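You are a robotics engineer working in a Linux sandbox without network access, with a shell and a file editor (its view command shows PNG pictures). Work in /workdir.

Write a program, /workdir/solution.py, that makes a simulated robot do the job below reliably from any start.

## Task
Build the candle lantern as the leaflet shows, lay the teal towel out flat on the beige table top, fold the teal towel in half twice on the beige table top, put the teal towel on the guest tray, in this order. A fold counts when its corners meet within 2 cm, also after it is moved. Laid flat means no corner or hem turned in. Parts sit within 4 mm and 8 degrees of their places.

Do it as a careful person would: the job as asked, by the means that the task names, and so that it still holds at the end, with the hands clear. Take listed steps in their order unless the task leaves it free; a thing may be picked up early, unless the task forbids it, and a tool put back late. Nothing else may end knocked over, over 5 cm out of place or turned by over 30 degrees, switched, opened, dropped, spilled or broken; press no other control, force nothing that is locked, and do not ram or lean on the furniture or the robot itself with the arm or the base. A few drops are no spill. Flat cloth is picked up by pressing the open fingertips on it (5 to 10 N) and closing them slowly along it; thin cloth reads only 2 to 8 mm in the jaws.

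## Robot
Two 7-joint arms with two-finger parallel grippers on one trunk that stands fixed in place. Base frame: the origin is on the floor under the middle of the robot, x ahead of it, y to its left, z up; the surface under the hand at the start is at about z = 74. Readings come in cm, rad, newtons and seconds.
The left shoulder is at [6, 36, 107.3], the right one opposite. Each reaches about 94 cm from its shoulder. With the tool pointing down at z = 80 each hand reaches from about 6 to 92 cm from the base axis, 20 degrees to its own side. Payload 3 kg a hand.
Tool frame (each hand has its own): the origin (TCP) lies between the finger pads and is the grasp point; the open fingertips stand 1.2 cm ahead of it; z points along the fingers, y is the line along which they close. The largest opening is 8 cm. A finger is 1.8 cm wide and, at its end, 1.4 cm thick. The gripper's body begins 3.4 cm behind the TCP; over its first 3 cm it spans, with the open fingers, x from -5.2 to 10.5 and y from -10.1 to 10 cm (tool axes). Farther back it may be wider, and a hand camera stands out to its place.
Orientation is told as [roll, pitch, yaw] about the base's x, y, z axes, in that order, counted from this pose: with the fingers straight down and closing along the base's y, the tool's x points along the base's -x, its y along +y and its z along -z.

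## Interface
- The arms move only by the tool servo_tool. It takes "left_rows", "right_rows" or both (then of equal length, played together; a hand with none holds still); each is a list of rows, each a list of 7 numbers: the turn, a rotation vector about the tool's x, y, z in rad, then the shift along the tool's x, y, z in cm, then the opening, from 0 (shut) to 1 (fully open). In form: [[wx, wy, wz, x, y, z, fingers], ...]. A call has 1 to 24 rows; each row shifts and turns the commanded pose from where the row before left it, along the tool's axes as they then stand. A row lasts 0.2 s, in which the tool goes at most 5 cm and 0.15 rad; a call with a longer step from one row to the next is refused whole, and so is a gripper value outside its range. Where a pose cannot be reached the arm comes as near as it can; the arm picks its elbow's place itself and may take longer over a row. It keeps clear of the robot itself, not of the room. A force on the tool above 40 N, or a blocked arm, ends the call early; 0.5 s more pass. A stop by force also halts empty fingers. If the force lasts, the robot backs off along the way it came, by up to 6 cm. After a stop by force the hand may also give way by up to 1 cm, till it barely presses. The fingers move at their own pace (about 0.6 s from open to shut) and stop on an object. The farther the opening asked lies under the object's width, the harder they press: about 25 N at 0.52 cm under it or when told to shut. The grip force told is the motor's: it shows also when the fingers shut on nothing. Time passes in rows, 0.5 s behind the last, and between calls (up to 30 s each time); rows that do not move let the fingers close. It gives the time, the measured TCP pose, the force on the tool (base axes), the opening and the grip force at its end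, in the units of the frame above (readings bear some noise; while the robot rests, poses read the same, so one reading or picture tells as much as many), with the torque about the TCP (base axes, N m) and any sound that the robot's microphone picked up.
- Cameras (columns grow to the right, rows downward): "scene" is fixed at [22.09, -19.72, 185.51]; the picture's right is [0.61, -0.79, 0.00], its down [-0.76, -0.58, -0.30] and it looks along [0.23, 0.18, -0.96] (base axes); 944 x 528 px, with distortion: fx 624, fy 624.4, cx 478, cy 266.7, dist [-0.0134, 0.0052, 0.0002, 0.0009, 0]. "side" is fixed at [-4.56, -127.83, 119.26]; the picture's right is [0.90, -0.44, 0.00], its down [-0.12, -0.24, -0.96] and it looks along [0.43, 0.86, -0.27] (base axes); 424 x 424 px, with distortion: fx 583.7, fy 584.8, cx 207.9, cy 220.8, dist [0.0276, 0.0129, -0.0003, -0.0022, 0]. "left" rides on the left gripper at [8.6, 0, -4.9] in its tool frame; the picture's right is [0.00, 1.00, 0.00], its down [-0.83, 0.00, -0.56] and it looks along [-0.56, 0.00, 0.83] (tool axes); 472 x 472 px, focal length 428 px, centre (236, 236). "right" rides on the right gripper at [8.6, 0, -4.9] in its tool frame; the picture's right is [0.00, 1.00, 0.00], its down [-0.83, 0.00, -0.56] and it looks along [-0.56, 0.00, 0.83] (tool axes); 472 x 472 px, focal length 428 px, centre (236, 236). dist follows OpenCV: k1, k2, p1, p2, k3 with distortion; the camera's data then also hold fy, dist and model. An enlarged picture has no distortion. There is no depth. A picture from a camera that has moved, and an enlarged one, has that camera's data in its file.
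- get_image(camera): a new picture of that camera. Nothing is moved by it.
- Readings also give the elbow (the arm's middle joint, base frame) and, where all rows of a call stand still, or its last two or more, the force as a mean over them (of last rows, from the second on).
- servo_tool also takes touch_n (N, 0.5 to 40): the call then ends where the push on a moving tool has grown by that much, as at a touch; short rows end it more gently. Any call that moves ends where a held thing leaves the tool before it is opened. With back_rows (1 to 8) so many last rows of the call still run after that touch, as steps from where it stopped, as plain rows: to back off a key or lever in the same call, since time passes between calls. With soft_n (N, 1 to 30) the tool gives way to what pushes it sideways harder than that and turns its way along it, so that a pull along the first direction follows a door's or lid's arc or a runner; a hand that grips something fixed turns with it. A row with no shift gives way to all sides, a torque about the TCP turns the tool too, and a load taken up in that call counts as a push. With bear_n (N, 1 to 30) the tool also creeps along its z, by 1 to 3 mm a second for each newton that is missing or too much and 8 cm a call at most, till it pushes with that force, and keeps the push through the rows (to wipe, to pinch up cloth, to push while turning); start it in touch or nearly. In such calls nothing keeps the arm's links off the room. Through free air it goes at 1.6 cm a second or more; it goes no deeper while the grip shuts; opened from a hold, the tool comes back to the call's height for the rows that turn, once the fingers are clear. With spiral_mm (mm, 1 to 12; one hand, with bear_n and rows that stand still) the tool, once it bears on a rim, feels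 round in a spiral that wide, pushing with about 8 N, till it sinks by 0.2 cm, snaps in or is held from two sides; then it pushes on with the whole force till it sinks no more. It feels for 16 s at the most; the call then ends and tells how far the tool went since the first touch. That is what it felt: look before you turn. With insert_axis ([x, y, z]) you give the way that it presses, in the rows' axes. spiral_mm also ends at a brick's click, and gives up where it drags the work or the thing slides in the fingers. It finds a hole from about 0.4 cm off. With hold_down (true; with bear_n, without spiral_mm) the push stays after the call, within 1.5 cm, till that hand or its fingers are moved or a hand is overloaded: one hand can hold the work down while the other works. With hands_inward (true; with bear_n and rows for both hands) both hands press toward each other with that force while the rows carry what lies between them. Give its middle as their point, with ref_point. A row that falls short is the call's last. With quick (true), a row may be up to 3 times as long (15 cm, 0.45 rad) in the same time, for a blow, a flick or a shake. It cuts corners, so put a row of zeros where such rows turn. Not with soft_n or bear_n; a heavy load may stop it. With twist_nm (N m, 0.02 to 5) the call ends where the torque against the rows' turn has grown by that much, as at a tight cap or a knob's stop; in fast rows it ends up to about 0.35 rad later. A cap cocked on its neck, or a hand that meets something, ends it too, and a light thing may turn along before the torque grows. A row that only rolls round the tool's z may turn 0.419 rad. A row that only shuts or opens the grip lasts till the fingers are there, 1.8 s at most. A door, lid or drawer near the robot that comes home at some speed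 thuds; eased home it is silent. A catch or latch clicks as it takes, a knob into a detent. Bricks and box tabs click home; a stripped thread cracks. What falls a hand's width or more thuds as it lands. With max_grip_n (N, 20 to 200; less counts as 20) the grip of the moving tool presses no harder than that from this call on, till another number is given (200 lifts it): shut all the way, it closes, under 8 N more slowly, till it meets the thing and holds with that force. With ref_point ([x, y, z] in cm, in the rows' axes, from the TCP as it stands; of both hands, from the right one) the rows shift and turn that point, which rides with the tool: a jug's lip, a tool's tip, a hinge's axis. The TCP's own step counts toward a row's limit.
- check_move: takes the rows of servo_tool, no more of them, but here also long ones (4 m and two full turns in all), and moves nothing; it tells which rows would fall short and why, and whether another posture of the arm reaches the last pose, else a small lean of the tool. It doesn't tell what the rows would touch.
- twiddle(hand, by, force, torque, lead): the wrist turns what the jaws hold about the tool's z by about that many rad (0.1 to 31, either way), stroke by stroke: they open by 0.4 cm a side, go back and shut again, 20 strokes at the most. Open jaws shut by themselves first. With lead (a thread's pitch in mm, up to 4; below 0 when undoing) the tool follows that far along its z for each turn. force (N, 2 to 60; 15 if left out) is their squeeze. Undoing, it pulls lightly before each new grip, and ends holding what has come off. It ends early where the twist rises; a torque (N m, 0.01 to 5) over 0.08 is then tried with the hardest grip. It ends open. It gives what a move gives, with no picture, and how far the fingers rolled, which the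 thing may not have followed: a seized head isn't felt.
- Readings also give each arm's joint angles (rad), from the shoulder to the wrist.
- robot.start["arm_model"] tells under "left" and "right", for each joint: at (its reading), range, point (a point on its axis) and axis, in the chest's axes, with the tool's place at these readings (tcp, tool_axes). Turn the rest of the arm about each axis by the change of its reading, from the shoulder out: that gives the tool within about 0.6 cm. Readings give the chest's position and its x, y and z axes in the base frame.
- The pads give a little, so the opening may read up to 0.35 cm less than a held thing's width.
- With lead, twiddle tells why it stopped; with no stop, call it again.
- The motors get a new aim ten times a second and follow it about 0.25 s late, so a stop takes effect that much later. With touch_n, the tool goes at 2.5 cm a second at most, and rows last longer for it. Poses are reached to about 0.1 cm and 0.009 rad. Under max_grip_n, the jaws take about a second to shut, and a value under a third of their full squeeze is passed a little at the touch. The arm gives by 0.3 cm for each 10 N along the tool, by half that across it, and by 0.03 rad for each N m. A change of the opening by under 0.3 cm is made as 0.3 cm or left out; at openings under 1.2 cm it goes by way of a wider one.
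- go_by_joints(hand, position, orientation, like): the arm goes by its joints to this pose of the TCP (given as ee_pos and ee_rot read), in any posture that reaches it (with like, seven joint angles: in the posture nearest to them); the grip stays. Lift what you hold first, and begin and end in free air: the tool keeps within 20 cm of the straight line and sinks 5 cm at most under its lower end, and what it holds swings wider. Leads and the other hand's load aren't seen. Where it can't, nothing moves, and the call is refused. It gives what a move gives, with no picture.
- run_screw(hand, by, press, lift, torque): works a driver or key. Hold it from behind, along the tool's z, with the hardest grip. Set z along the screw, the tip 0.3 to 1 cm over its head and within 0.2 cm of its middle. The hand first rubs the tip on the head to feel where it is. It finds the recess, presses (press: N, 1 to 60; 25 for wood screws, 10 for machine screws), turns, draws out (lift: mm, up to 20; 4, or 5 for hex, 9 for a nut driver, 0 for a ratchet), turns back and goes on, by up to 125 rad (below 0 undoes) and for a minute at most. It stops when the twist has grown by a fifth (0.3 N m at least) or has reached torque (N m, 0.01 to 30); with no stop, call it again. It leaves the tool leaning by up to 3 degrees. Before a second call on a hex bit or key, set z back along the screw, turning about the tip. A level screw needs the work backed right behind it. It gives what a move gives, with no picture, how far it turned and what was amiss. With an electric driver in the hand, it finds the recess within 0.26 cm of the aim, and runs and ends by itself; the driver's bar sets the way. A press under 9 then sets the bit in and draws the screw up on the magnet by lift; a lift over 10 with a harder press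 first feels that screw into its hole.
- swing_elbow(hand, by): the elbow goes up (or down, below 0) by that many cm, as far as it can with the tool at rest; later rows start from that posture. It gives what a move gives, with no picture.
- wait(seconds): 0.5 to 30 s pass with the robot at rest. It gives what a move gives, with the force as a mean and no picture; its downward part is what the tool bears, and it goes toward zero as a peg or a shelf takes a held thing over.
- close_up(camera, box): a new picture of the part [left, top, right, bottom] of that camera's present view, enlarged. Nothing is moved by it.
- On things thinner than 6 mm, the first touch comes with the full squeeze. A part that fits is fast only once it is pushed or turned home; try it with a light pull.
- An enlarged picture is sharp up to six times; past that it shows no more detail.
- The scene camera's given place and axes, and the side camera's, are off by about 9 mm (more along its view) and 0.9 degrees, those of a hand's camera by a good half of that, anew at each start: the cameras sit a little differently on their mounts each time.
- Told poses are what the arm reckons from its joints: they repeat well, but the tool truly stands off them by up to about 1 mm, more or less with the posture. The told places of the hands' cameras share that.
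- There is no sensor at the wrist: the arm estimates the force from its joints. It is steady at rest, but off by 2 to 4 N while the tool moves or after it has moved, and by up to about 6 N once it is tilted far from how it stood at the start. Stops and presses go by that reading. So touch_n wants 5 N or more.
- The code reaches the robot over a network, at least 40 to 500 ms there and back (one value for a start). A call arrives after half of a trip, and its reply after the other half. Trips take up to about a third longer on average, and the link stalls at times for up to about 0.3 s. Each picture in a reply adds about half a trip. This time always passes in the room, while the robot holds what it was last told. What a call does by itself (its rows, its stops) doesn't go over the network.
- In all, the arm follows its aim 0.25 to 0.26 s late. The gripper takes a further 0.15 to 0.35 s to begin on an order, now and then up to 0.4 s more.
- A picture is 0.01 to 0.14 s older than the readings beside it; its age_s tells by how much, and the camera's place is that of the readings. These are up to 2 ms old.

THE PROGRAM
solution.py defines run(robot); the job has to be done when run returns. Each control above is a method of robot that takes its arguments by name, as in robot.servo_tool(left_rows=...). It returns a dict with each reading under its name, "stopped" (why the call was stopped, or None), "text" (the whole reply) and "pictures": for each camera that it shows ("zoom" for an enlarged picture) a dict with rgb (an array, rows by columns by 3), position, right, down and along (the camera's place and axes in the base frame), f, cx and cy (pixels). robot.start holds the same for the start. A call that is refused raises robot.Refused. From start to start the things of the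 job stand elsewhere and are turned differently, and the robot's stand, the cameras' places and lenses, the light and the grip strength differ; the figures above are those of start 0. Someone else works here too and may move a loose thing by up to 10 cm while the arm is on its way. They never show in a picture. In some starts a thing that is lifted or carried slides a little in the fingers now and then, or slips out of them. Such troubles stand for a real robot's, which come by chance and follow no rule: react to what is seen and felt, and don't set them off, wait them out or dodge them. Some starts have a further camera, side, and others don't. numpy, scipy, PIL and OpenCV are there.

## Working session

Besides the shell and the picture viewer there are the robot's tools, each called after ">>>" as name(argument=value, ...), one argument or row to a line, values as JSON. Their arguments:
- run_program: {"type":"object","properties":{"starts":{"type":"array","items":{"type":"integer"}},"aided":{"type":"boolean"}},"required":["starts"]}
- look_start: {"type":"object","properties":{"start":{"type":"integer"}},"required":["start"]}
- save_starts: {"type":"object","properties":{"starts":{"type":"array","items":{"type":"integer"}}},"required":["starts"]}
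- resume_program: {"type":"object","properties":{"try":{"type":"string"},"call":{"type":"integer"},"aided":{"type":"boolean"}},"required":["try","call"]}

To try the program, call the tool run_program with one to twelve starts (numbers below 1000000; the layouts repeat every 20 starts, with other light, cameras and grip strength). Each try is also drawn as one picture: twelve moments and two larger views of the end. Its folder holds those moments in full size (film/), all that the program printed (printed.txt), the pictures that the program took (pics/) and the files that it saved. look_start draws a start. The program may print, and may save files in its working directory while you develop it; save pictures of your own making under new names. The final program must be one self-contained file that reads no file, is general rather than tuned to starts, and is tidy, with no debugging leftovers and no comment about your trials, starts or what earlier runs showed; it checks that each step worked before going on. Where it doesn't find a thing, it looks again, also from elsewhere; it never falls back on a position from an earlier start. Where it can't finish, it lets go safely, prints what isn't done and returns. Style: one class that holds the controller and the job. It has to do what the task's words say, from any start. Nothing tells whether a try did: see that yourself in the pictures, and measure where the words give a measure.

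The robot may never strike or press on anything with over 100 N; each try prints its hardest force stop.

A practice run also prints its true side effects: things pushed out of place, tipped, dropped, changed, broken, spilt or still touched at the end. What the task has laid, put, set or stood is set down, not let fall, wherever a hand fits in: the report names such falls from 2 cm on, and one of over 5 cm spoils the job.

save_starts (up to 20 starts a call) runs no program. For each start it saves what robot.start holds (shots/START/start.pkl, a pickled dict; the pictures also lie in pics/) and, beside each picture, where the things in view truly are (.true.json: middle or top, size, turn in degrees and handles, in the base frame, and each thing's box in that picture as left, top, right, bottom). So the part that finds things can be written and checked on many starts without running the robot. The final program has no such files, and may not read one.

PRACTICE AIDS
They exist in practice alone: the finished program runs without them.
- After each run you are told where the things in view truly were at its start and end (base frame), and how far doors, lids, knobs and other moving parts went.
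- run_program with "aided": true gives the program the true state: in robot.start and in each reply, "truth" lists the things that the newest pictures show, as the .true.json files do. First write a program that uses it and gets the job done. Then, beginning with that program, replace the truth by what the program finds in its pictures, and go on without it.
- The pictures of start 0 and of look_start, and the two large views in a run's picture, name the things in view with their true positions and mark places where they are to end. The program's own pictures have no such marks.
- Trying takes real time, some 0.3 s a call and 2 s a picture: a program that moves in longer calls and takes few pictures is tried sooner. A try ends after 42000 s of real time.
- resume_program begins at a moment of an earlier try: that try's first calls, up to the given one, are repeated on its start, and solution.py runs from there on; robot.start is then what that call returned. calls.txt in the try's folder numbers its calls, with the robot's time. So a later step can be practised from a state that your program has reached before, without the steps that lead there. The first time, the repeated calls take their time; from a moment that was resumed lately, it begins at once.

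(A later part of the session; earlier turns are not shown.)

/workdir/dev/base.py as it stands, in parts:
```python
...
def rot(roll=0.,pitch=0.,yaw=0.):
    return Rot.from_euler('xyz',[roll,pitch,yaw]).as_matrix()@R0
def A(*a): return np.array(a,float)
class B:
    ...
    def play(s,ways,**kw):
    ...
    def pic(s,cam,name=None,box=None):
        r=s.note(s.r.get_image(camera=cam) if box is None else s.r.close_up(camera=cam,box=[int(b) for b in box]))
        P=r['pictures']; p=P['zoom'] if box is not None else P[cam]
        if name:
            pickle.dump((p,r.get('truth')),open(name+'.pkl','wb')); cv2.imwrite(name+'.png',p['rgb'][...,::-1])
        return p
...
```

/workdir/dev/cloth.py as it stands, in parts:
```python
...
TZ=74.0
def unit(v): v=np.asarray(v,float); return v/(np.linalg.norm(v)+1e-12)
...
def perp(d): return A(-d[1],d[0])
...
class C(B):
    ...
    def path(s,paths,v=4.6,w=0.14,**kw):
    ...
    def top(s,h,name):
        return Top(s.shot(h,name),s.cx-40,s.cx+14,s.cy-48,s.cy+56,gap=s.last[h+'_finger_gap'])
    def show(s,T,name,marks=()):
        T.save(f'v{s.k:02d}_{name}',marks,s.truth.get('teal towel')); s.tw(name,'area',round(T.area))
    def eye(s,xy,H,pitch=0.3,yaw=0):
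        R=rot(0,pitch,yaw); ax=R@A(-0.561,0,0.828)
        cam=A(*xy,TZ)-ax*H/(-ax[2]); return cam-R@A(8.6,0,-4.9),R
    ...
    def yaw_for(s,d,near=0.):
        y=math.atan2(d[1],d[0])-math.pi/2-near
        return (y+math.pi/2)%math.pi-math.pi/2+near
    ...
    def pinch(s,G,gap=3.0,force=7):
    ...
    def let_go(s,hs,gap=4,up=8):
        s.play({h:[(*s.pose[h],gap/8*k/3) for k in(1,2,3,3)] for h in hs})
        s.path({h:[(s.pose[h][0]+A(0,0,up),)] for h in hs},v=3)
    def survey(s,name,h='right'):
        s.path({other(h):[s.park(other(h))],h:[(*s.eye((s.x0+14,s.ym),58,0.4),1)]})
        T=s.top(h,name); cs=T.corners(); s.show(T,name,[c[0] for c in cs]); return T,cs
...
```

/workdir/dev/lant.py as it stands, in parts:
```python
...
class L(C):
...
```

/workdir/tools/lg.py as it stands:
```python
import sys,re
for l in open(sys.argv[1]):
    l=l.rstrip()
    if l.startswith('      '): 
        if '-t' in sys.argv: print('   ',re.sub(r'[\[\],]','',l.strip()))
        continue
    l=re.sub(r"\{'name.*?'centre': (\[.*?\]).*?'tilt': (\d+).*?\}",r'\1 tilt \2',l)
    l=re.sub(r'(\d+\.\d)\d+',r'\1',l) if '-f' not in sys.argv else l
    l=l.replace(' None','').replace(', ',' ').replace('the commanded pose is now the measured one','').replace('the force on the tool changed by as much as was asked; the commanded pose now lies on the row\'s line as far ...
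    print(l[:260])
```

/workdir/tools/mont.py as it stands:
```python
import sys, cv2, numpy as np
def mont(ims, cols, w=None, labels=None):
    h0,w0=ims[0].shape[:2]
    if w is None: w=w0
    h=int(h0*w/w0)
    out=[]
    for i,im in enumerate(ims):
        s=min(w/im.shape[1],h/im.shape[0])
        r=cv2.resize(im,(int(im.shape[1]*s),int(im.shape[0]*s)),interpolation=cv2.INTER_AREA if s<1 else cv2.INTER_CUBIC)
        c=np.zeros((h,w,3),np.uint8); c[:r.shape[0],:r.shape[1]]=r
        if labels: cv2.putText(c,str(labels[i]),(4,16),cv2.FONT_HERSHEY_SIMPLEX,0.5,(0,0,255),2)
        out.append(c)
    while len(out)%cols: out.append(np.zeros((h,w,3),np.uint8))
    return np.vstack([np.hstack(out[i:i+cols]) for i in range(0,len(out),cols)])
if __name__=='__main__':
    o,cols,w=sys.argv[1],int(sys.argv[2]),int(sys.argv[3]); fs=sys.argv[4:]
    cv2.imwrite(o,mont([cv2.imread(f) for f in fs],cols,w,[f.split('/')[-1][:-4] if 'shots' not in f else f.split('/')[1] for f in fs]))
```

```bash
cd /workdir
for i in 0 2 3 5 7 9 13 18; do echo == $i; head -1 runs/006_start$i/log.txt; python3 tools/lg.py runs/006_start$i/log.txt -t | sed '1,/lantern real/d' | grep -vE 'first area|tail area|tailtip area|heap area' | python3 -c "
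import sys,re
prev=''
for l in sys.stdin:
    l=l.rstrip()
    if l.startswith('    '):
        if re.search('taut|edge|M area|flat|fold',prev): print(l)
        prev=''; continue
    prev=l
    m=re.match(r'\[(\S+)\] (pinched \S+|lifted) \| L \[.* (\S+)\] (\S+) .*\| R \[.*? (\S+)\] (\S+) ',l)
    if m: print(m[1],m[2],'L',m[4],'R',m[6],end='; '); continue
    print(re.sub(r' \| L.*','',l)[:150])
"; done
```

```text
== 0
variant (0, 0, 0, 0, 0, 0)
118.3 pinched 8.4 L 7.9 R 0.3; 119.6 lifted L 7.9 R 0.3; 137.0 pinched 4.4 L 0.0 R 0.3; 138.3 lifted L 0.0 R 0.3; 153.6 pinched 10.0 L 0.0 R 0.3; 154.9 lifted L 0.0 R 0.3; 164.5 pinched 4.4 L 0.0 R 0.3; 165.9 lifted L 0.0 R 0.3; MISS
== 2
variant (2, 0, 2, 2, 0, 2)
195.5 pinched 7.4 L 7.9 R 0.6; 197.3 lifted L 7.9 R 0.5; 218.8 pinched 7.6 L 0.6 R 0.3; 220.6 lifted L 0.6 R 0.3; [227.3] stretch 37.1 -0.5
[231.5] stretch 54.2 0.4
[231.5] taut 53.9 real 851
    47.2 -20.7 88.2 51.1 -17.9 91.5 67.1 -17.2 74.9 48.3 -14.9 75.0 0.15 106.5
[236.7] laid real 880
[248.4] M area 310 real 940
    45.2 -19.9 74.9 44.4 -18.2 77.4 66.4 -17.5 76.0 47.8 -14.3 74.3 0.25 80.2
pair ((29.4) {'right': (([ 30.6 -23.6]) ([0.9 0.1 ])) 'left': (([ 54.6 -23.4]) ([-0.5  0.8]))})
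SHORT right 19.0 [ 33.7 -23.1  96.        ] [36.7 -10.6 110.0] [-0.2 -0.5 0.7 2.3 0.4 1.4 0.2] head pan tilt: [-0.0 0.9]
SHORT left 30.0 [ 52.7 -20.7  96.        ] [46.9 7.7 103.4] [2.7 0.1 -2.1 2.2 0.1 0.9 0.4] head pan tilt: [-0.0 0.9]
SHORT right 14.3 [ 33.7 -23.1  76.3       ] [34.6 -18.9 90.0] [-0.3 -0.4 0.9 2.8 0.6 0.7 0.0] head pan tilt: [-0.0 0.9]
SHORT left 17.1 [ 52.7 -20.7  76.3       ] [50.5 -9.5 89.1] [2.8 -1.5 -1.5 1.7 -1.5 1.5 1.5] head pan tilt: [-0.0 0.9]
259.1 pinched 4.2 L 0.0 R 0.0; 261.4 lifted L 0.0 R 0.0; SHORT right 12.2 [ 34.5 -23.0  76.3       ] [34.4 -19.3 87.9] [-0.3 -0.3 0.9 2.8 0.6 0.6 0.0] head pan tilt: [-0.0 0.9]
SHORT left 17.1 [ 52.2 -20.1  76.3       ] [50.5 -9.5 89.6] [2.8 -1.4 -1.5 1.7 -1.4 1.5 1.5] head pan tilt: [-0.0 0.9]
266.9 pinched 4.0 L 0.0 R 0.0; 269.3 lifted L 0.0 R 0.0; SHORT right 11.2 [ 35.3 -22.9  76.3       ] [34.3 -19.6 87.0] [-0.3 -0.3 1.0 2.8 0.6 0.5 0.0] head pan tilt: [-0.0 0.9]
SHORT left 16.5 [ 51.8 -19.4  76.3       ] [50.6 -9.5 89.4] [2.8 -1.4 -1.5 1.7 -1.4 1.5 1.4] head pan tilt: [-0.0 0.9]
274.6 pinched 3.8 L 0.0 R 0.0; 276.9 lifted L 0.0 R 0.0; MISS
== 3
variant (3, 1, 0, 3, 0, 1)
137.9 pinched 2.9 L 7.9 R 0.0; 139.5 lifted L 7.9 R 0.0; 149.2 pinched 4.1 L 7.9 R 0.2; 150.9 lifted L 7.9 R 0.2; 166.3 pinched 2.7 L 0.0 R 0.2; 167.9 lifted L 0.0 R 0.2; 176.8 pinched 3.1 L 0.4 R 0.2; 178.4 lifted L 0.4 R 0.2; [183.7] stretch 38.2 1.4
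[187.6] stretch 53.8 2.0
[187.6] taut 53.9 real 700
    61.3 33.4 105.9 58.2 32.3 79.7 68.2 1.9 74.3 54.5 19.5 75.5 0.22 106.1
SHORT right 2.3 [ 41.9        -23.2  76.4       ] [43.8 -23.2 77.8] [0.2 0.2 0.0 2.6 -0.1 0.1 0.4] row 15 (left hand): the force on the tool passed it
SHORT left 2.5 [41.9        29.2 76.4       ] [43.8 29.1 77.9] [-0.0 0.2 0.1 2.7 -0.2 0.1 -1.1] row 15 (left hand): the force on the tool passed its l
[191.7] laid real 733
[203.2] M area 390 real 795
    40.0 31.1 75.1 58.7 30.5 74.3 68.2 1.9 74.3 54.3 19.6 75.3 0.34 78.4
pair ((25.0) {'right': (([68.4  0.6]) ([-0.2  0.9])) 'left': (([68.8 29. ]) ([-0.8 -0.4]))})
212.5 pinched 3.7 L 0.0 R 0.2; 214.5 lifted L 0.0 R 0.2; 219.3 pinched 3.5 L 0.0 R 0.2; 220.9 lifted L 0.0 R 0.2; 225.2 pinched 3.0 L 0.4 R 0.2; 226.8 lifted L 0.4 R 0.2; [230.9] stretch 27.9 2.2
[230.9] edge 27.9 real 975
    48.7 15.9 88.2 68.8 18.9 91.8 59.4 12.4 82.0 54.8 12.1 97.6 0.15 109.7
[235.6] laid real 1010
[247.9] flat area 332 real 1081
    48.3 16.0 74.2 56.0 19.1 76.7 55.6 8.0 74.3 63.9 2.7 77.0 0.27 80.5
SHORT right 3.8 [61.4  4.7     96.        ] [59.9 4.2 99.5] [0.3 0.4 0.3 1.6 -0.1 1.1 1.3] stops so far: 1 the hardest at 40 N
SHORT left 3.9 [48.6 12.8  96.        ] [48.8 15.9 98.3] [-0.1 -0.1 0.6 2.4 0.0 0.8 1.7] stops so far: 1 the hardest at 40 N
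SHORT right 7.2 [61.4  4.7     76.3       ] [61.2 4.5 83.5] [0.3 0.7 0.3 1.6 -0.2 0.8 1.4] stops so far: 1 the hardest at 40 N
SHORT left 9.2 [48.6 12.8  76.3       ] [48.6 13.8 85.5] [0.4 0.2 0.0 2.4 0.0 0.4 2.0] stops so far: 1 the hardest at 40 N
257.9 pinched 3.6 L 0.0 R 0.0; 259.8 lifted L 0.0 R 0.0; SHORT right 6.6 [60.8  5.2    76.3       ] [61.1 4.6 82.9] [0.1 0.8 0.5 1.6 -0.4 0.8 1.5] stops so far: 1 the hardest at 40 N
SHORT left 9.3 [48.7  12.0 76.3       ] [48.6 13.9 85.4] [0.4 0.2 0.0 2.4 0.0 0.4 2.0] stops so far: 1 the hardest at 40 N
265.3 pinched 3.7 L 0.0 R 0.0; 267.2 lifted L 0.0 R 0.0; SHORT right 4.9 [60.2  5.7     76.3       ] [61.1 4.7 81.0] [-0.0 0.9 0.7 1.6 -0.8 0.9 1.7] stops so far: 1 the hardest at 40 N
SHORT left 7.5 [48.8 11.2 76.3       ] [48.5 13.6 83.4] [0.5 0.2 -0.0 2.4 0.0 0.4 2.0] stops so far: 1 the hardest at 40 N
273.6 pinched 4.2 L 0.0 R 0.0; 275.5 lifted L 0.0 R 0.0; MISS
== 5
variant (5, 1, 2, 1, 1, 0)
169.5 pinched 3.0 L 0.0 R 7.9; 171.5 lifted L 0.0 R 7.9; 181.6 pinched 4.2 L 0.3 R 7.9; 183.5 lifted L 0.3 R 7.9; 202.4 pinched 4.6 L 0.3 R 0.3; 204.4 lifted L 0.3 R 0.3; [212.7] stretch 49.1 3.1
[212.7] taut 49.0 real 808
    63.8 13.9 84.4 57.5 28.9 103.9 67.4 -0.7 91.2 62.5 -21.2 103.5 0.25 109.3
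[217.1] laid real 843
[224.6] M area 738 real 880
    63.2 14.9 74.3 40.2 33.7 74.5 61.3 -1.0 74.3 38.7 -18.6 75.5 0.6 77.4
pair ((4.7) {'right': (([ 39.  -18.6]) ([0.5 0.8])) 'left': (([62.4 14.8]) ([-0.9 -0.0]))})
238.2 pinched 7.9 L 0.1 R 0.2; 240.6 lifted L 0.0 R 0.0; 250.7 pinched 8.4 L 0.2 R 0.9; 253.2 lifted L 0.0 R 0.4; 263.6 pinched 8.8 L 0.4 R 0.4; 265.4 lifted L 0.0 R 0.4; MISS
== 7
variant (7, 0, 0, 2, 1, 2)
144.1 pinched 2.8 L 8.0 R 0.0; 145.4 lifted L 8.0 R 0.0; 153.4 pinched 2.9 L 8.0 R 0.0; 154.7 lifted L 8.0 R 0.0; 167.6 pinched 7.8 L 8.0 R 0.6; 169.4 lifted L 8.0 R 0.2; 184.0 pinched 2.6 L 0.0 R 0.2; 185.2 lifted L 0.0 R 0.2; 197.9 pinched 7.4 L 0.4 R 0.2; 199.0 lifted L 0.0 R 0.2; 206.7 pinched 2.6 L 0.0 R 0.2; 208.0 lifted L 0.0 R 0.2; MISS
== 9
variant (9, 1, 1, 3, 1, 0)
168.2 pinched 9.0 L 8.0 R 0.4; 169.6 lifted L 8.0 R 0.4; 184.7 pinched 3.6 L 0.5 R 0.4; 186.1 lifted L 0.4 R 0.4; [190.5] stretch 30.4 2.0
[191.8] stretch 31.3 3.7
[191.8] taut 31.2 real 727
    59.3 8.1 90.7 65.8 -11.8 104.9 56.4 0.4 76.1 57.2 23.6 84.0 0.18 107.6
209.3 pinched 3.2 L 0.0 R 0.0; 210.7 lifted L 0.0 R 0.0; 219.4 pinched 3.4 L 0.0 R 0.0; 220.7 lifted L 0.0 R 0.0; 231.1 pinched 5.2 L 0.0 R 0.0; 232.5 lifted L 0.0 R 0.0; MISS
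== 13
variant (13, 1, 0, 1, 2, 0)
SHORT right 6.9 [ 53.9  12.         124.1] [56.2 6.2 120.9] [0.4 0.8 0.4 0.4 -0.0 2.1 0.7] chest axes: [[1.0 0.0 0.0] [0.0 1.0 0.0] [0.0 -0.0 1.0]]
198.1 pinched 7.8 L 8.0 R 0.6; 200.8 lifted L 8.0 R 0.4; 222.3 pinched 7.5 L 0.1 R 0.4; 224.5 lifted L 0.0 R 0.4; 235.2 pinched 4.3 L 0.0 R 0.4; 237.4 lifted L 0.0 R 0.4; 246.8 pinched 3.0 L 0.0 R 0.4; 248.8 lifted L 0.0 R 0.4; MISS
== 18
variant (18, 1, 2, 3, 2, 2)
130.6 pinched 3.0 L 7.9 R 0.4; 132.0 lifted L 7.9 R 0.3; 148.9 pinched 4.4 L 0.2 R 0.3; 151.1 lifted L 0.2 R 0.3; [156.3] stretch 47.1 3.4
[156.3] taut 47.1 real 531
    58.7 18.5 95.6 63.7 29.8 93.3 59.6 -13.0 83.9 63.7 -18.8 104.9 0.17 106.8
[160.1] laid real 564
[168.3] M area 840 real 616
    49.5 19.3 74.3 52.2 29.1 74.4 61.1 -14.7 74.3 43.0 -19.7 77.3 0.65 78.0
pair ((8.6) {'left': (([37.4 24.2]) ([ 0.8 -0.4])) 'right': (([ 60.8 -13.8]) ([-0.7  0.6]))})
181.8 pinched 8.6 L 0.6 R 0.0; 183.4 lifted L 0.2 R 0.0; 188.2 pinched 3.4 L 0.2 R 0.4; 189.7 lifted L 0.2 R 0.4; [194.6] stretch 44.8 3.2
[194.6] edge 45.0 real 788
    60.0 25.2 94.3 64.5 15.6 97.9 62.2 -26.5 106.4 60.7 -14.9 84.9 0.13 110.0
[199.0] laid real 817
[206.4] flat area 867 real 844
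    54.9 25.8 74.3 54.8 15.4 75.0 44.1 -25.3 75.9 64.9 -16.5 74.5 0.68 75.9
222.3 pinched 9.0 L 0.4 R 0.6; 224.4 lifted L 0.4 R 0.3; [229.3] stretch 39.8 1.8
[230.6] stretch 40.1 3.5
[230.6] edge 40.1 real 962
    61.7 21.6 82.1 64.5 20.6 106.6 62.6 -22.8 108.3 61.3 -21.9 82.1 0.1 109.5
[235.0] laid real 995
[246.5] flat area 1321 real 1052
    67.6 22.5 74.3 38.3 22.3 74.3 38.6 -22.3 74.6 68.1 -22.0 74.5 1.0 74.8
257.2 pinched 5.0 L 0.0 R 0.0; 258.8 lifted L 0.0 R 0.0; 266.9 pinched 6.8 L 0.6 R 0.5; 268.5 lifted L 0.0 R 0.0; MISS
```

```bash
cd /workdir
python3 tools/mont.py v/a.png 6 310 runs/006_start18/g*.png runs/006_start0/g*.png runs/006_start7/g*.png runs/006_start13/g*.png; ls runs/006_start{18,0,7,13}/g*.png | tr '\n' ' ' | sed 's/runs.006_//g'; grep -n '246\.[0-9] s' runs/006_start18/calls.txt
```

```text
start0/g27r.png start0/g29l.png start0/g30l.png start0/g31l.png start13/g35r.png start13/g37l.png start13/g38l.png start13/g39l.png start18/g31r.png start18/g33l.png start18/g34l.png start18/g34r.png start18/g35l.png start18/g35r.png start18/g36l.png start18/g36r.png start7/g35r.png start7/g36r.png start7/g37r.png start7/g39l.png start7/g40l.png start7/g41l.png 138:138 246.5 s servo_tool
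139:139 246.6 s get_image
```

View /workdir/v/a.png

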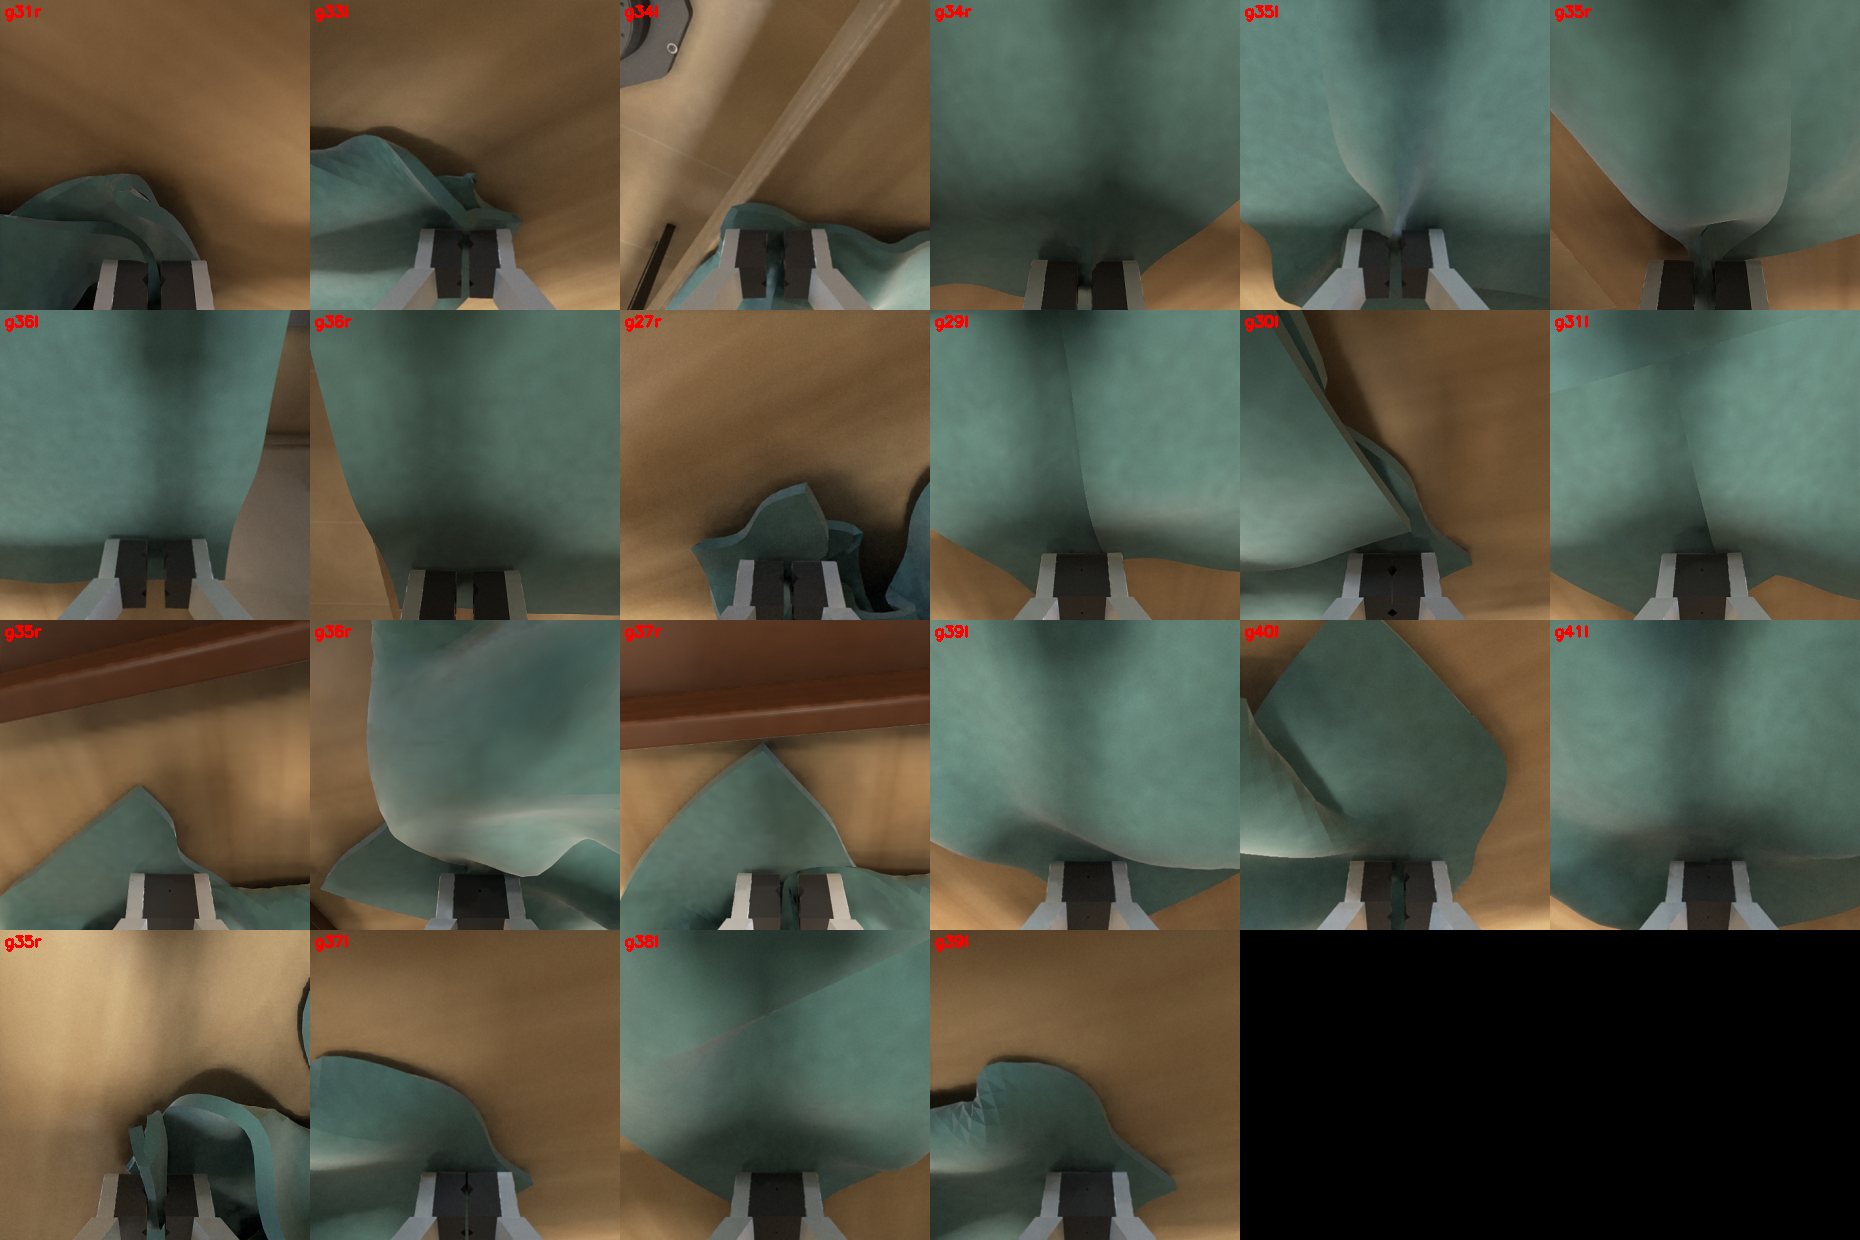

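```bash
cd /workdir; for i in 0 7 13 18 9; do echo == $i; grep pinched runs/006_start$i/log.txt | python3 -c "
import sys,re
for l in sys.stdin:
    m=re.match(r'\[(\S+)\] pinched (\S+) \| L \[.*?, .*?, (\S+)\] (\S+) \[.*?, .*?, (\S+)\] \| R \[.*?, .*?, (\S+)\] (\S+) \[.*?, .*?, (\S+)\]',l)
    for k in (3,6):
        if float(m[k])<78: print('dur',m[2],'z',m[k],'gap',m[k+1],'F',m[k+2],end=' | ')
print()"; done
cat > dev/e5.py <<'E'
def job(robot):
    b=L(robot); key=robot.start['pictures']['scene']['f'],robot.start['pictures']['scene']['position'][0]
    seed=int(abs(key[0]*977+key[1]*1013+robot.start['pictures']['left']['position'][0]*3331))%100003
    rng=np.random.default_rng(seed); h='right'
    T,cs=b.survey('heap')
    for k in range(7):
        K=np.array(b.truth['teal towel']['own_corners']); t=K[3,:2]
        d=unit(T.pts[np.linalg.norm(T.pts-t,axis=1)<4.5].mean(0)-t)
        if k==0:
            xy=t+3*d; R=rot(0,0,b.yaw_for(d))
            b.pinch({h:(xy,R)},5)
            b.path({h:[(b.pose[h][0]+A(-4,0,0),)]},v=2); b.let_go([h]); b.path({h:[(*b.eye(t,30),1)]}); T=b.top(h,'c'); b.show(T,'c'); continue
        mode=rng.choice(['along','across','scoop']); gap=rng.choice([4,6,8]); F=rng.choice([5,7,10]); n=rng.choice([6,14])
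        tilt=0
        if mode=='along': off=gap/2+1.6; c=d
        elif mode=='across': off=gap/2+0.8; c=perp(d)
        else: off=gap/2-0.4; c=d; tilt=rng.choice([0,0.08])
        xy=t+off*d; R=Rot.from_rotvec(-tilt*A(*perp(d),0)).as_matrix()@rot(0,0,b.yaw_for(c))
        b.path({h:[(A(*xy,TZ+6),R,gap/8),(A(*xy,TZ+2.6),)]},v=3); t0=b.last['t']; f0=b.last[h+'_wrist_force'][2]
        b.play({h:[(*b.pose[h],gap/8)]*2},bear_n=float(F)); z1,f1,t1=b.last[h+'_ee_pos'][2],b.last[h+'_wrist_force'][2],b.last['t']
        b.play({h:[(*b.pose[h],g) for g in list(np.linspace(gap/8,0,n+1)[1:])+[0]]},bear_n=float(F)); b.grip[h]=0
        z2,f2,t2,g2,gf=b.last[h+'_ee_pos'][2],b.last[h+'_wrist_force'][2],b.last['t'],b.last[h+'_finger_gap'],b.last[h+'_finger_force']
        b.pic(h,f'g{k}_{mode}{gap}')
        p=b.pose[h][0]; b.path({h:[(p+A(0,0,7),)]},v=2); g3=b.last[h+'_finger_gap']
        print('TRIAL',mode,'gap',gap,'F',F,'n',n,'tilt',tilt,'cz',K[3,2],'f0',f0,'| press',round(t1-t0,1),z1,f1,'| shut',round(t2-t1,1),z2,f2,g2,gf,'| lift',g3,flush=True)
        if g3>0.1: b.path({h:[(p+A(*(-0.5*off*d),1.0),)]},v=2); b.let_go([h],5,4)
        b.path({h:[(*b.eye(t,26),1)]}); T=b.top(h,'c'); b.show(T,'c')
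def run(robot):
    import io,sys,traceback
    out=sys.stdout; sys.stdout=open('log.txt','w')
    try: job(robot)
    except Exception: traceback.print_exc(file=sys.stdout)
    sys.stdout.close(); sys.stdout=out
E
cat dev/base.py dev/cloth.py dev/lant.py dev/e5.py > solution.py; python3 tools/mock.py 17; tail -3 /tmp/mock/log.txt | cut -c1-150
```

```text
== 0
dur 8.4 z 76.06 gap 0.3 F 6.8 | dur 4.4 z 75.83 gap 0.0 F 5.7 | dur 10.0 z 75.72 gap 0.04 F 7.1 | dur 4.4 z 75.85 gap 0.0 F 6.8 | 
== 7
dur 2.8 z 75.84 gap 0.0 F 7.3 | dur 2.9 z 76.08 gap 0.0 F 7.4 | dur 7.8 z 76.1 gap 0.63 F 7.4 | dur 2.6 z 76.07 gap 0.0 F 6.8 | dur 7.4 z 75.66 gap 0.49 F 7.1 | dur 2.6 z 75.81 gap 0.0 F 7.6 | 
== 13
dur 7.8 z 76.13 gap 0.61 F 7.2 | dur 7.5 z 75.63 gap 0.11 F 6.7 | dur 4.3 z 75.66 gap 0.0 F 6.5 | dur 3.0 z 75.63 gap 0.0 F 8.4 | 
== 18
dur 3.0 z 76.13 gap 0.41 F 6.5 | dur 4.4 z 76.23 gap 0.26 F 8.6 | dur 8.6 z 75.87 gap 0.62 F 7.1 | dur 8.6 z 75.68 gap 0.0 F 7.1 | dur 3.4 z 75.87 gap 0.46 F 7.4 | dur 9.0 z 76.16 gap 0.43 F 6.4 | dur 9.0 z 75.84 gap 0.67 F 6.9 | dur 5.0 z 75.59 gap 0.0 F 9.1 | dur 5.0 z 75.65 gap 0.0 F 6.5 | dur 6.8 z 75.71 gap 0.65 F 4.6 | dur 6.8 z 75.76 gap 0.58 F 1.1 | 
== 9
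dur 9.0 z 76.14 gap 0.46 F 7.0 | dur 3.6 z 76.55 gap 0.58 F 6.9 | dur 3.2 z 75.6 gap 0.0 F 7.0 | dur 3.4 z 75.63 gap 0.0 F 6.6 | dur 5.2 z 75.59 gap 0.0 F 6.4 | 
    raise LinAlgError("SVD did not converge")
numpy.linalg.LinAlgError: SVD did not converge
/workdir/solution.py:374: RuntimeWarning: Mean of empty slice.
  d=unit(T.pts[np.linalg.norm(T.pts-t,axis=1)<4.5].mean(0)-t)
numpy/_core/_methods.py:136: RuntimeWarning: invalid value encountered in divide
  ret = um.true_divide(
numpy/linalg/_linalg.py:2431: RuntimeWarning: invalid value encountered in det
  r = _umath_linalg.det(a, signature=signature)
```

```bash
cd /workdir; sed -i 's/        d=unit(T.pts\[np.linalg.norm(T.pts-t,axis=1)<4.5\].mean(0)-t)/        P=T.pts[np.linalg.norm(T.pts-t,axis=1)<4.5]; d=unit((P.mean(0) if len(P) else A(*b.truth["teal towel"]["centre"][:2]))-t)/' dev/e5.py; cat dev/base.py dev/cloth.py dev/lant.py dev/e5.py > solution.py; python3 tools/mock.py 17; grep -c TRIAL /tmp/mock/log.txt
```

```text
6
```

>>> run_program(
  starts=[17,37,57,77,97,117,137,157,177,197,217,237],
  aided=true,
)

```text
start 17: the program ran to its end; ended at 160 s after 71 calls; force stops 0; side effects: none; picture: runs/007_start17/film.png
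truly, at the start (base frame, cm): brass candle cup middle [71.8, 50.3, 75.1], turned -157.0 degrees; votive candle middle [49.8, 44.0, 76.7], turned 103.0 degrees; amber glass chimney middle [73.6, 34.1, 78.2], turned 46.0 degrees; teal towel middle [58.8, 0.0, 75.9], its own corners [[55.2, 6.3, 74.3], [69.2, 8.4, 75.6], [58.8, -14.1, 74.3], [43.2, -1.9, 74.3]], 31% lying open; beige table top top [68.4, 1.0, 74.0], turned -90.0 degrees; guest tray top [51.9, -33.5, 74.6], turned -90.0 degrees; guest tray middle [55.4, -33.5, 75.1], turned -90.0 degrees; leaflet middle [86.6, 5.5, 87.3], turned -75.0 degrees
truly, at the end (base frame, cm): brass candle cup middle [71.8, 50.3, 75.1], turned -157.0 degrees; votive candle middle [49.8, 44.0, 76.7], turned 103.0 degrees; amber glass chimney middle [73.6, 34.1, 78.2], turned 46.0 degrees; teal towel middle [53.5, -1.0, 75.3], its own corners [[55.3, 6.5, 74.3], [69.1, 8.4, 75.7], [49.4, -22.0, 74.3], [30.8, -1.5, 71.0]], 56% lying open; beige table top top [68.4, 1.0, 74.0], turned -90.0 degrees; guest tray top [51.9, -33.5, 74.6], turned -90.0 degrees; guest tray middle [55.4, -33.5, 75.1], turned -90.0 degrees

start 37: the program ran to its end; ended at 168 s after 71 calls; force stops 0; side effects: none; picture: runs/007_start37/film.png
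truly, at the start (base frame, cm): brass candle cup middle [71.8, 50.3, 75.1], turned -157.0 degrees; votive candle middle [49.8, 44.0, 76.7], turned 103.0 degrees; amber glass chimney middle [73.6, 34.1, 78.2], turned 46.0 degrees; teal towel middle [58.8, 0.0, 75.9], its own corners [[55.2, 6.3, 74.3], [69.2, 8.4, 75.6], [58.8, -14.1, 74.3], [43.2, -1.9, 74.3]], 31% lying open; beige table top top [68.4, 1.0, 74.0], turned -90.0 degrees; guest tray top [51.9, -33.5, 74.6], turned -90.0 degrees; guest tray middle [55.4, -33.5, 75.1], turned -90.0 degrees; leaflet middle [86.6, 5.5, 87.3], turned -75.0 degrees
truly, at the end (base frame, cm): brass candle cup middle [71.8, 50.3, 75.1], turned -157.0 degrees; votive candle middle [49.8, 44.0, 76.7], turned 103.0 degrees; amber glass chimney middle [73.6, 34.1, 78.2], turned 46.0 degrees; teal towel middle [50.9, -1.7, 75.6], its own corners [[54.9, 6.6, 74.3], [72.8, 1.0, 74.4], [45.6, -19.1, 74.3], [41.2, -4.9, 78.0]], 44% lying open; beige table top top [68.4, 1.0, 74.0], turned -90.0 degrees; guest tray top [51.9, -33.5, 74.6], turned -90.0 degrees; guest tray middle [55.4, -33.5, 75.1], turned -90.0 degrees

start 57: the program ran to its end; ended at 120 s after 59 calls; force stops 0; side effects: none; picture: runs/007_start57/film.png
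truly, at the start (base frame, cm): brass candle cup middle [71.8, 50.3, 75.1], turned -157.0 degrees; votive candle middle [49.8, 44.0, 76.7], turned 103.0 degrees; amber glass chimney middle [73.6, 34.1, 78.2], turned 46.0 degrees; teal towel middle [58.8, 0.0, 75.9], its own corners [[55.2, 6.3, 74.3], [69.2, 8.4, 75.6], [58.8, -14.2, 74.3], [43.2, -1.9, 74.3]], 31% lying open; beige table top top [68.4, 1.0, 74.0], turned -90.0 degrees; guest tray top [51.9, -33.5, 74.6], turned -90.0 degrees; guest tray middle [55.4, -33.5, 75.1], turned -90.0 degrees; leaflet middle [86.6, 5.4, 87.3], turned -75.0 degrees
truly, at the end (base frame, cm): brass candle cup middle [71.8, 50.3, 75.1], turned -157.0 degrees; votive candle middle [49.8, 44.0, 76.7], turned 103.0 degrees; amber glass chimney middle [73.6, 34.1, 78.2], turned 46.0 degrees; teal towel middle [56.8, -0.8, 75.5], its own corners [[55.2, 6.4, 74.3], [69.2, 8.4, 75.7], [58.9, -20.3, 74.3], [35.1, -3.6, 74.3]], 47% lying open; beige table top top [68.4, 1.0, 74.0], turned -90.0 degrees; guest tray top [51.9, -33.5, 74.6], turned -90.0 degrees; guest tray middle [55.4, -33.5, 75.1], turned -90.0 degrees

start 77: the program ran to its end; ended at 152 s after 68 calls; force stops 0; side effects: none; picture: runs/007_start77/film.png
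truly, at the start (base frame, cm): brass candle cup middle [71.8, 50.3, 75.1], turned -157.0 degrees; votive candle middle [49.8, 44.0, 76.7], turned 103.0 degrees; amber glass chimney middle [73.6, 34.1, 78.2], turned 46.0 degrees; teal towel middle [58.8, 0.0, 75.9], its own corners [[55.2, 6.3, 74.3], [69.2, 8.4, 75.6], [58.8, -14.2, 74.3], [43.2, -1.9, 74.3]], 31% lying open; beige table top top [68.4, 1.0, 74.0], turned -90.0 degrees; guest tray top [51.9, -33.5, 74.6], turned -90.0 degrees; guest tray middle [55.4, -33.5, 75.1], turned -90.0 degrees; leaflet middle [86.6, 5.4, 87.3], turned -75.0 degrees
truly, at the end (base frame, cm): brass candle cup middle [71.8, 50.3, 75.1], turned -157.0 degrees; votive candle middle [49.8, 44.0, 76.7], turned 103.0 degrees; amber glass chimney middle [73.6, 34.1, 78.2], turned 46.0 degrees; teal towel middle [54.7, -1.7, 75.4], its own corners [[55.3, 6.5, 74.3], [69.2, 8.4, 75.6], [56.4, -20.0, 74.3], [32.8, -9.7, 74.0]], 51% lying open; beige table top top [68.4, 1.0, 74.0], turned -90.0 degrees; guest tray top [51.9, -33.5, 74.6], turned -90.0 degrees; guest tray middle [55.4, -33.5, 75.1], turned -90.0 degrees

start 97: the program ran to its end; ended at 171 s after 74 calls; force stops 0; side effects: none; picture: runs/007_start97/film.png
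truly, at the start (base frame, cm): brass candle cup middle [71.8, 50.3, 75.1], turned -157.0 degrees; votive candle middle [49.8, 44.0, 76.7], turned 103.0 degrees; amber glass chimney middle [73.6, 34.1, 78.2], turned 46.0 degrees; teal towel middle [58.8, 0.0, 75.9], its own corners [[55.2, 6.3, 74.3], [69.2, 8.4, 75.6], [58.8, -14.1, 74.3], [43.2, -1.9, 74.3]], 31% lying open; beige table top top [68.4, 1.0, 74.0], turned -90.0 degrees; guest tray top [51.9, -33.5, 74.6], turned -90.0 degrees; guest tray middle [55.4, -33.5, 75.1], turned -90.0 degrees
truly, at the end (base frame, cm): brass candle cup middle [71.8, 50.3, 75.1], turned -157.0 degrees; votive candle middle [49.8, 44.0, 76.7], turned 103.0 degrees; amber glass chimney middle [73.6, 34.1, 78.2], turned 46.0 degrees; teal towel middle [49.1, 0.3, 74.7], its own corners [[54.5, 7.4, 74.3], [72.1, 1.4, 74.4], [41.5, -19.6, 74.3], [34.2, 3.7, 65.8]], 59% lying open; beige table top top [68.4, 1.0, 74.0], turned -90.0 degrees; guest tray top [51.9, -33.5, 74.6], turned -90.0 degrees

start 117: the program ran to its end; ended at 144 s after 65 calls; force stops 0; side effects: none; picture: runs/007_start117/film.png
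truly, at the start (base frame, cm): brass candle cup middle [71.8, 50.3, 75.1], turned -157.0 degrees; votive candle middle [49.8, 44.0, 76.7], turned 103.0 degrees; amber glass chimney middle [73.6, 34.1, 78.2], turned 46.0 degrees; teal towel middle [58.8, 0.0, 75.9], its own corners [[55.2, 6.3, 74.3], [69.2, 8.4, 75.6], [58.8, -14.1, 74.3], [43.2, -1.9, 74.3]], 31% lying open; beige table top top [68.4, 1.0, 74.0], turned -90.0 degrees; guest tray top [51.9, -33.5, 74.6], turned -90.0 degrees; guest tray middle [55.4, -33.5, 75.1], turned -90.0 degrees; leaflet middle [86.6, 5.5, 87.3], turned -75.0 degrees
truly, at the end (base frame, cm): brass candle cup middle [71.8, 50.3, 75.1], turned -157.0 degrees; votive candle middle [49.8, 44.0, 76.7], turned 103.0 degrees; amber glass chimney middle [73.6, 34.1, 78.2], turned 46.0 degrees; teal towel middle [53.4, -1.8, 75.4], its own corners [[55.2, 6.5, 74.3], [70.6, 6.3, 77.0], [55.6, -19.9, 74.3], [41.5, -1.8, 74.3]], 50% lying open; beige table top top [68.4, 1.0, 74.0], turned -90.0 degrees; guest tray top [51.9, -33.5, 74.6], turned -90.0 degrees; guest tray middle [55.4, -33.5, 75.1], turned -90.0 degrees

start 137: the program ran to its end; ended at 0 s after 3 calls; force stops 0; side effects: none; picture: runs/007_start137/film.png
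truly, at the start (base frame, cm): brass candle cup middle [71.8, 50.3, 75.1], turned -157.0 degrees; votive candle middle [49.8, 44.0, 76.7], turned 103.0 degrees; amber glass chimney middle [73.6, 34.1, 78.2], turned 46.0 degrees; teal towel middle [58.8, 0.0, 75.9], its own corners [[55.2, 6.3, 74.3], [69.2, 8.4, 75.6], [58.8, -14.2, 74.3], [43.2, -1.9, 74.3]], 31% lying open; guest tray top [51.9, -33.5, 74.6], turned -90.0 degrees; guest tray middle [55.4, -33.5, 75.1], turned -90.0 degrees; leaflet middle [86.6, 5.4, 87.3], turned -75.0 degrees
truly, at the end (base frame, cm): brass candle cup middle [71.8, 50.3, 75.1], turned -157.0 degrees; votive candle middle [49.8, 44.0, 76.7], turned 103.0 degrees; amber glass chimney middle [73.6, 34.1, 78.2], turned 46.0 degrees; teal towel middle [58.8, 0.0, 75.9], its own corners [[55.2, 6.3, 74.3], [69.2, 8.4, 75.6], [58.8, -14.2, 74.3], [43.2, -1.9, 74.3]], 31% lying open; guest tray top [51.9, -33.5, 74.6], turned -90.0 degrees; guest tray middle [55.4, -33.5, 75.1], turned -90.0 degrees; leaflet middle [86.6, 5.4, 87.3], turned -75.0 degrees

start 157: the program ran to its end; ended at 146 s after 68 calls; force stops 0; side effects: none; picture: runs/007_start157/film.png
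truly, at the start (base frame, cm): brass candle cup middle [71.8, 50.3, 75.1], turned -157.0 degrees; votive candle middle [49.8, 44.0, 76.7], turned 103.0 degrees; amber glass chimney middle [73.6, 34.1, 78.2], turned 46.0 degrees; teal towel middle [58.8, 0.0, 75.9], its own corners [[55.2, 6.3, 74.3], [69.2, 8.4, 75.6], [58.8, -14.1, 74.3], [43.2, -1.9, 74.3]], 31% lying open; beige table top top [68.4, 1.0, 74.0], turned -90.0 degrees; guest tray top [51.9, -33.5, 74.6], turned -90.0 degrees; guest tray middle [55.4, -33.5, 75.1], turned -90.0 degrees; leaflet middle [86.6, 5.5, 87.3], turned -75.0 degrees
truly, at the end (base frame, cm): brass candle cup middle [71.8, 50.3, 75.1], turned -157.0 degrees; votive candle middle [49.8, 44.0, 76.7], turned 103.0 degrees; amber glass chimney middle [73.6, 34.1, 78.2], turned 46.0 degrees; teal towel middle [50.8, 1.2, 75.0], its own corners [[55.5, 6.9, 74.3], [68.9, 8.0, 76.5], [39.5, -17.7, 74.3], [32.9, 7.3, 67.1]], 57% lying open; beige table top top [68.4, 1.0, 74.0], turned -90.0 degrees; guest tray top [51.9, -33.5, 74.6], turned -90.0 degrees

start 177: the program ran to its end; ended at 0 s after 3 calls; force stops 0; side effects: none; picture: runs/007_start177/film.png
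truly, at the start (base frame, cm): brass candle cup middle [71.8, 50.3, 75.1], turned -157.0 degrees; votive candle middle [49.8, 44.0, 76.7], turned 103.0 degrees; amber glass chimney middle [73.6, 34.1, 78.2], turned 46.0 degrees; teal towel middle [58.8, 0.0, 75.9], its own corners [[55.2, 6.3, 74.3], [69.2, 8.4, 75.6], [58.8, -14.1, 74.3], [43.2, -1.9, 74.3]], 31% lying open; guest tray top [51.9, -33.5, 74.6], turned -90.0 degrees; guest tray middle [55.4, -33.5, 75.1], turned -90.0 degrees; leaflet middle [86.6, 5.5, 87.3], turned -75.0 degrees
truly, at the end (base frame, cm): brass candle cup middle [71.8, 50.3, 75.1], turned -157.0 degrees; votive candle middle [49.8, 44.0, 76.7], turned 103.0 degrees; amber glass chimney middle [73.6, 34.1, 78.2], turned 46.0 degrees; teal towel middle [58.8, 0.0, 75.9], its own corners [[55.2, 6.3, 74.3], [69.2, 8.4, 75.6], [58.8, -14.1, 74.3], [43.2, -1.9, 74.3]], 31% lying open; guest tray top [51.9, -33.5, 74.6], turned -90.0 degrees; guest tray middle [55.4, -33.5, 75.1], turned -90.0 degrees; leaflet middle [86.6, 5.5, 87.3], turned -75.0 degrees

start 197: the program ran to its end; ended at 131 s after 65 calls; force stops 0; side effects: none; picture: runs/007_start197/film.png
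truly, at the start (base frame, cm): brass candle cup middle [71.8, 50.3, 75.1], turned -157.0 degrees; votive candle middle [49.8, 44.0, 76.7], turned 103.0 degrees; amber glass chimney middle [73.6, 34.1, 78.2], turned 46.0 degrees; teal towel middle [58.8, 0.0, 75.9], its own corners [[55.2, 6.3, 74.3], [69.2, 8.4, 75.6], [58.8, -14.1, 74.3], [43.2, -1.9, 74.3]], 31% lying open; beige table top top [68.4, 1.0, 74.0], turned -90.0 degrees; guest tray top [51.9, -33.5, 74.6], turned -90.0 degrees; guest tray middle [55.4, -33.5, 75.1], turned -90.0 degrees
truly, at the end (base frame, cm): brass candle cup middle [71.8, 50.3, 75.1], turned -157.0 degrees; votive candle middle [49.8, 44.0, 76.7], turned 103.0 degrees; amber glass chimney middle [73.6, 34.1, 78.2], turned 46.0 degrees; teal towel middle [55.9, -0.7, 75.5], its own corners [[55.2, 6.4, 74.3], [69.2, 8.4, 75.7], [54.7, -20.7, 74.3], [33.8, -0.7, 74.3]], 49% lying open; guest tray top [51.9, -33.5, 74.6], turned -90.0 degrees; guest tray middle [55.4, -33.5, 75.1], turned -90.0 degrees

start 217: the program ran to its end; ended at 160 s after 71 calls; force stops 0; side effects: none; picture: runs/007_start217/film.png
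truly, at the start (base frame, cm): brass candle cup middle [71.8, 50.3, 75.1], turned -157.0 degrees; votive candle middle [49.8, 44.0, 76.7], turned 103.0 degrees; amber glass chimney middle [73.6, 34.1, 78.2], turned 46.0 degrees; teal towel middle [58.8, 0.0, 75.9], its own corners [[55.2, 6.3, 74.3], [69.2, 8.4, 75.6], [58.8, -14.1, 74.3], [43.2, -1.9, 74.3]], 31% lying open; beige table top top [68.4, 1.0, 74.0], turned -90.0 degrees; guest tray top [51.9, -33.5, 74.6], turned -90.0 degrees; guest tray middle [55.4, -33.5, 75.1], turned -90.0 degrees; leaflet middle [86.6, 5.5, 87.3], turned -75.0 degrees
truly, at the end (base frame, cm): brass candle cup middle [71.8, 50.3, 75.1], turned -157.0 degrees; votive candle middle [49.8, 44.0, 76.7], turned 103.0 degrees; amber glass chimney middle [73.6, 34.1, 78.2], turned 46.0 degrees; teal towel middle [48.4, -5.3, 74.9], its own corners [[50.4, 8.2, 74.3], [68.3, 3.0, 74.4], [54.4, -22.2, 74.3], [30.0, -12.3, 69.4]], 54% lying open; beige table top top [68.4, 1.0, 74.0], turned -90.0 degrees; guest tray top [51.9, -33.5, 74.6], turned -90.0 degrees; guest tray middle [55.4, -33.5, 75.1], turned -90.0 degrees

start 237: the program ran to its end; ended at 155 s after 68 calls; force stops 0; side effects: none; picture: runs/007_start237/film.png
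truly, at the start (base frame, cm): brass candle cup middle [71.8, 50.3, 75.1], turned -157.0 degrees; votive candle middle [49.8, 44.0, 76.7], turned 103.0 degrees; amber glass chimney middle [73.6, 34.1, 78.2], turned 46.0 degrees; teal towel middle [58.8, 0.0, 75.9], its own corners [[55.2, 6.3, 74.3], [69.2, 8.4, 75.6], [58.8, -14.2, 74.3], [43.2, -1.9, 74.3]], 31% lying open; beige table top top [68.4, 1.0, 74.0], turned -90.0 degrees; guest tray top [51.9, -33.5, 74.6], turned -90.0 degrees; guest tray middle [55.4, -33.5, 75.1], turned -90.0 degrees; leaflet middle [86.6, 5.4, 87.3], turned -75.0 degrees
truly, at the end (base frame, cm): brass candle cup middle [71.8, 50.3, 75.1], turned -157.0 degrees; votive candle middle [49.8, 44.0, 76.7], turned 103.0 degrees; amber glass chimney middle [73.6, 34.1, 78.2], turned 46.0 degrees; teal towel middle [51.5, -1.4, 75.1], its own corners [[54.6, 7.2, 74.3], [70.0, 6.8, 77.2], [49.9, -21.6, 74.3], [32.4, -4.8, 67.4]], 58% lying open; beige table top top [68.4, 1.0, 74.0], turned -90.0 degrees; guest tray top [51.9, -33.5, 74.6], turned -90.0 degrees; guest tray middle [55.4, -33.5, 75.1], turned -90.0 degrees
```

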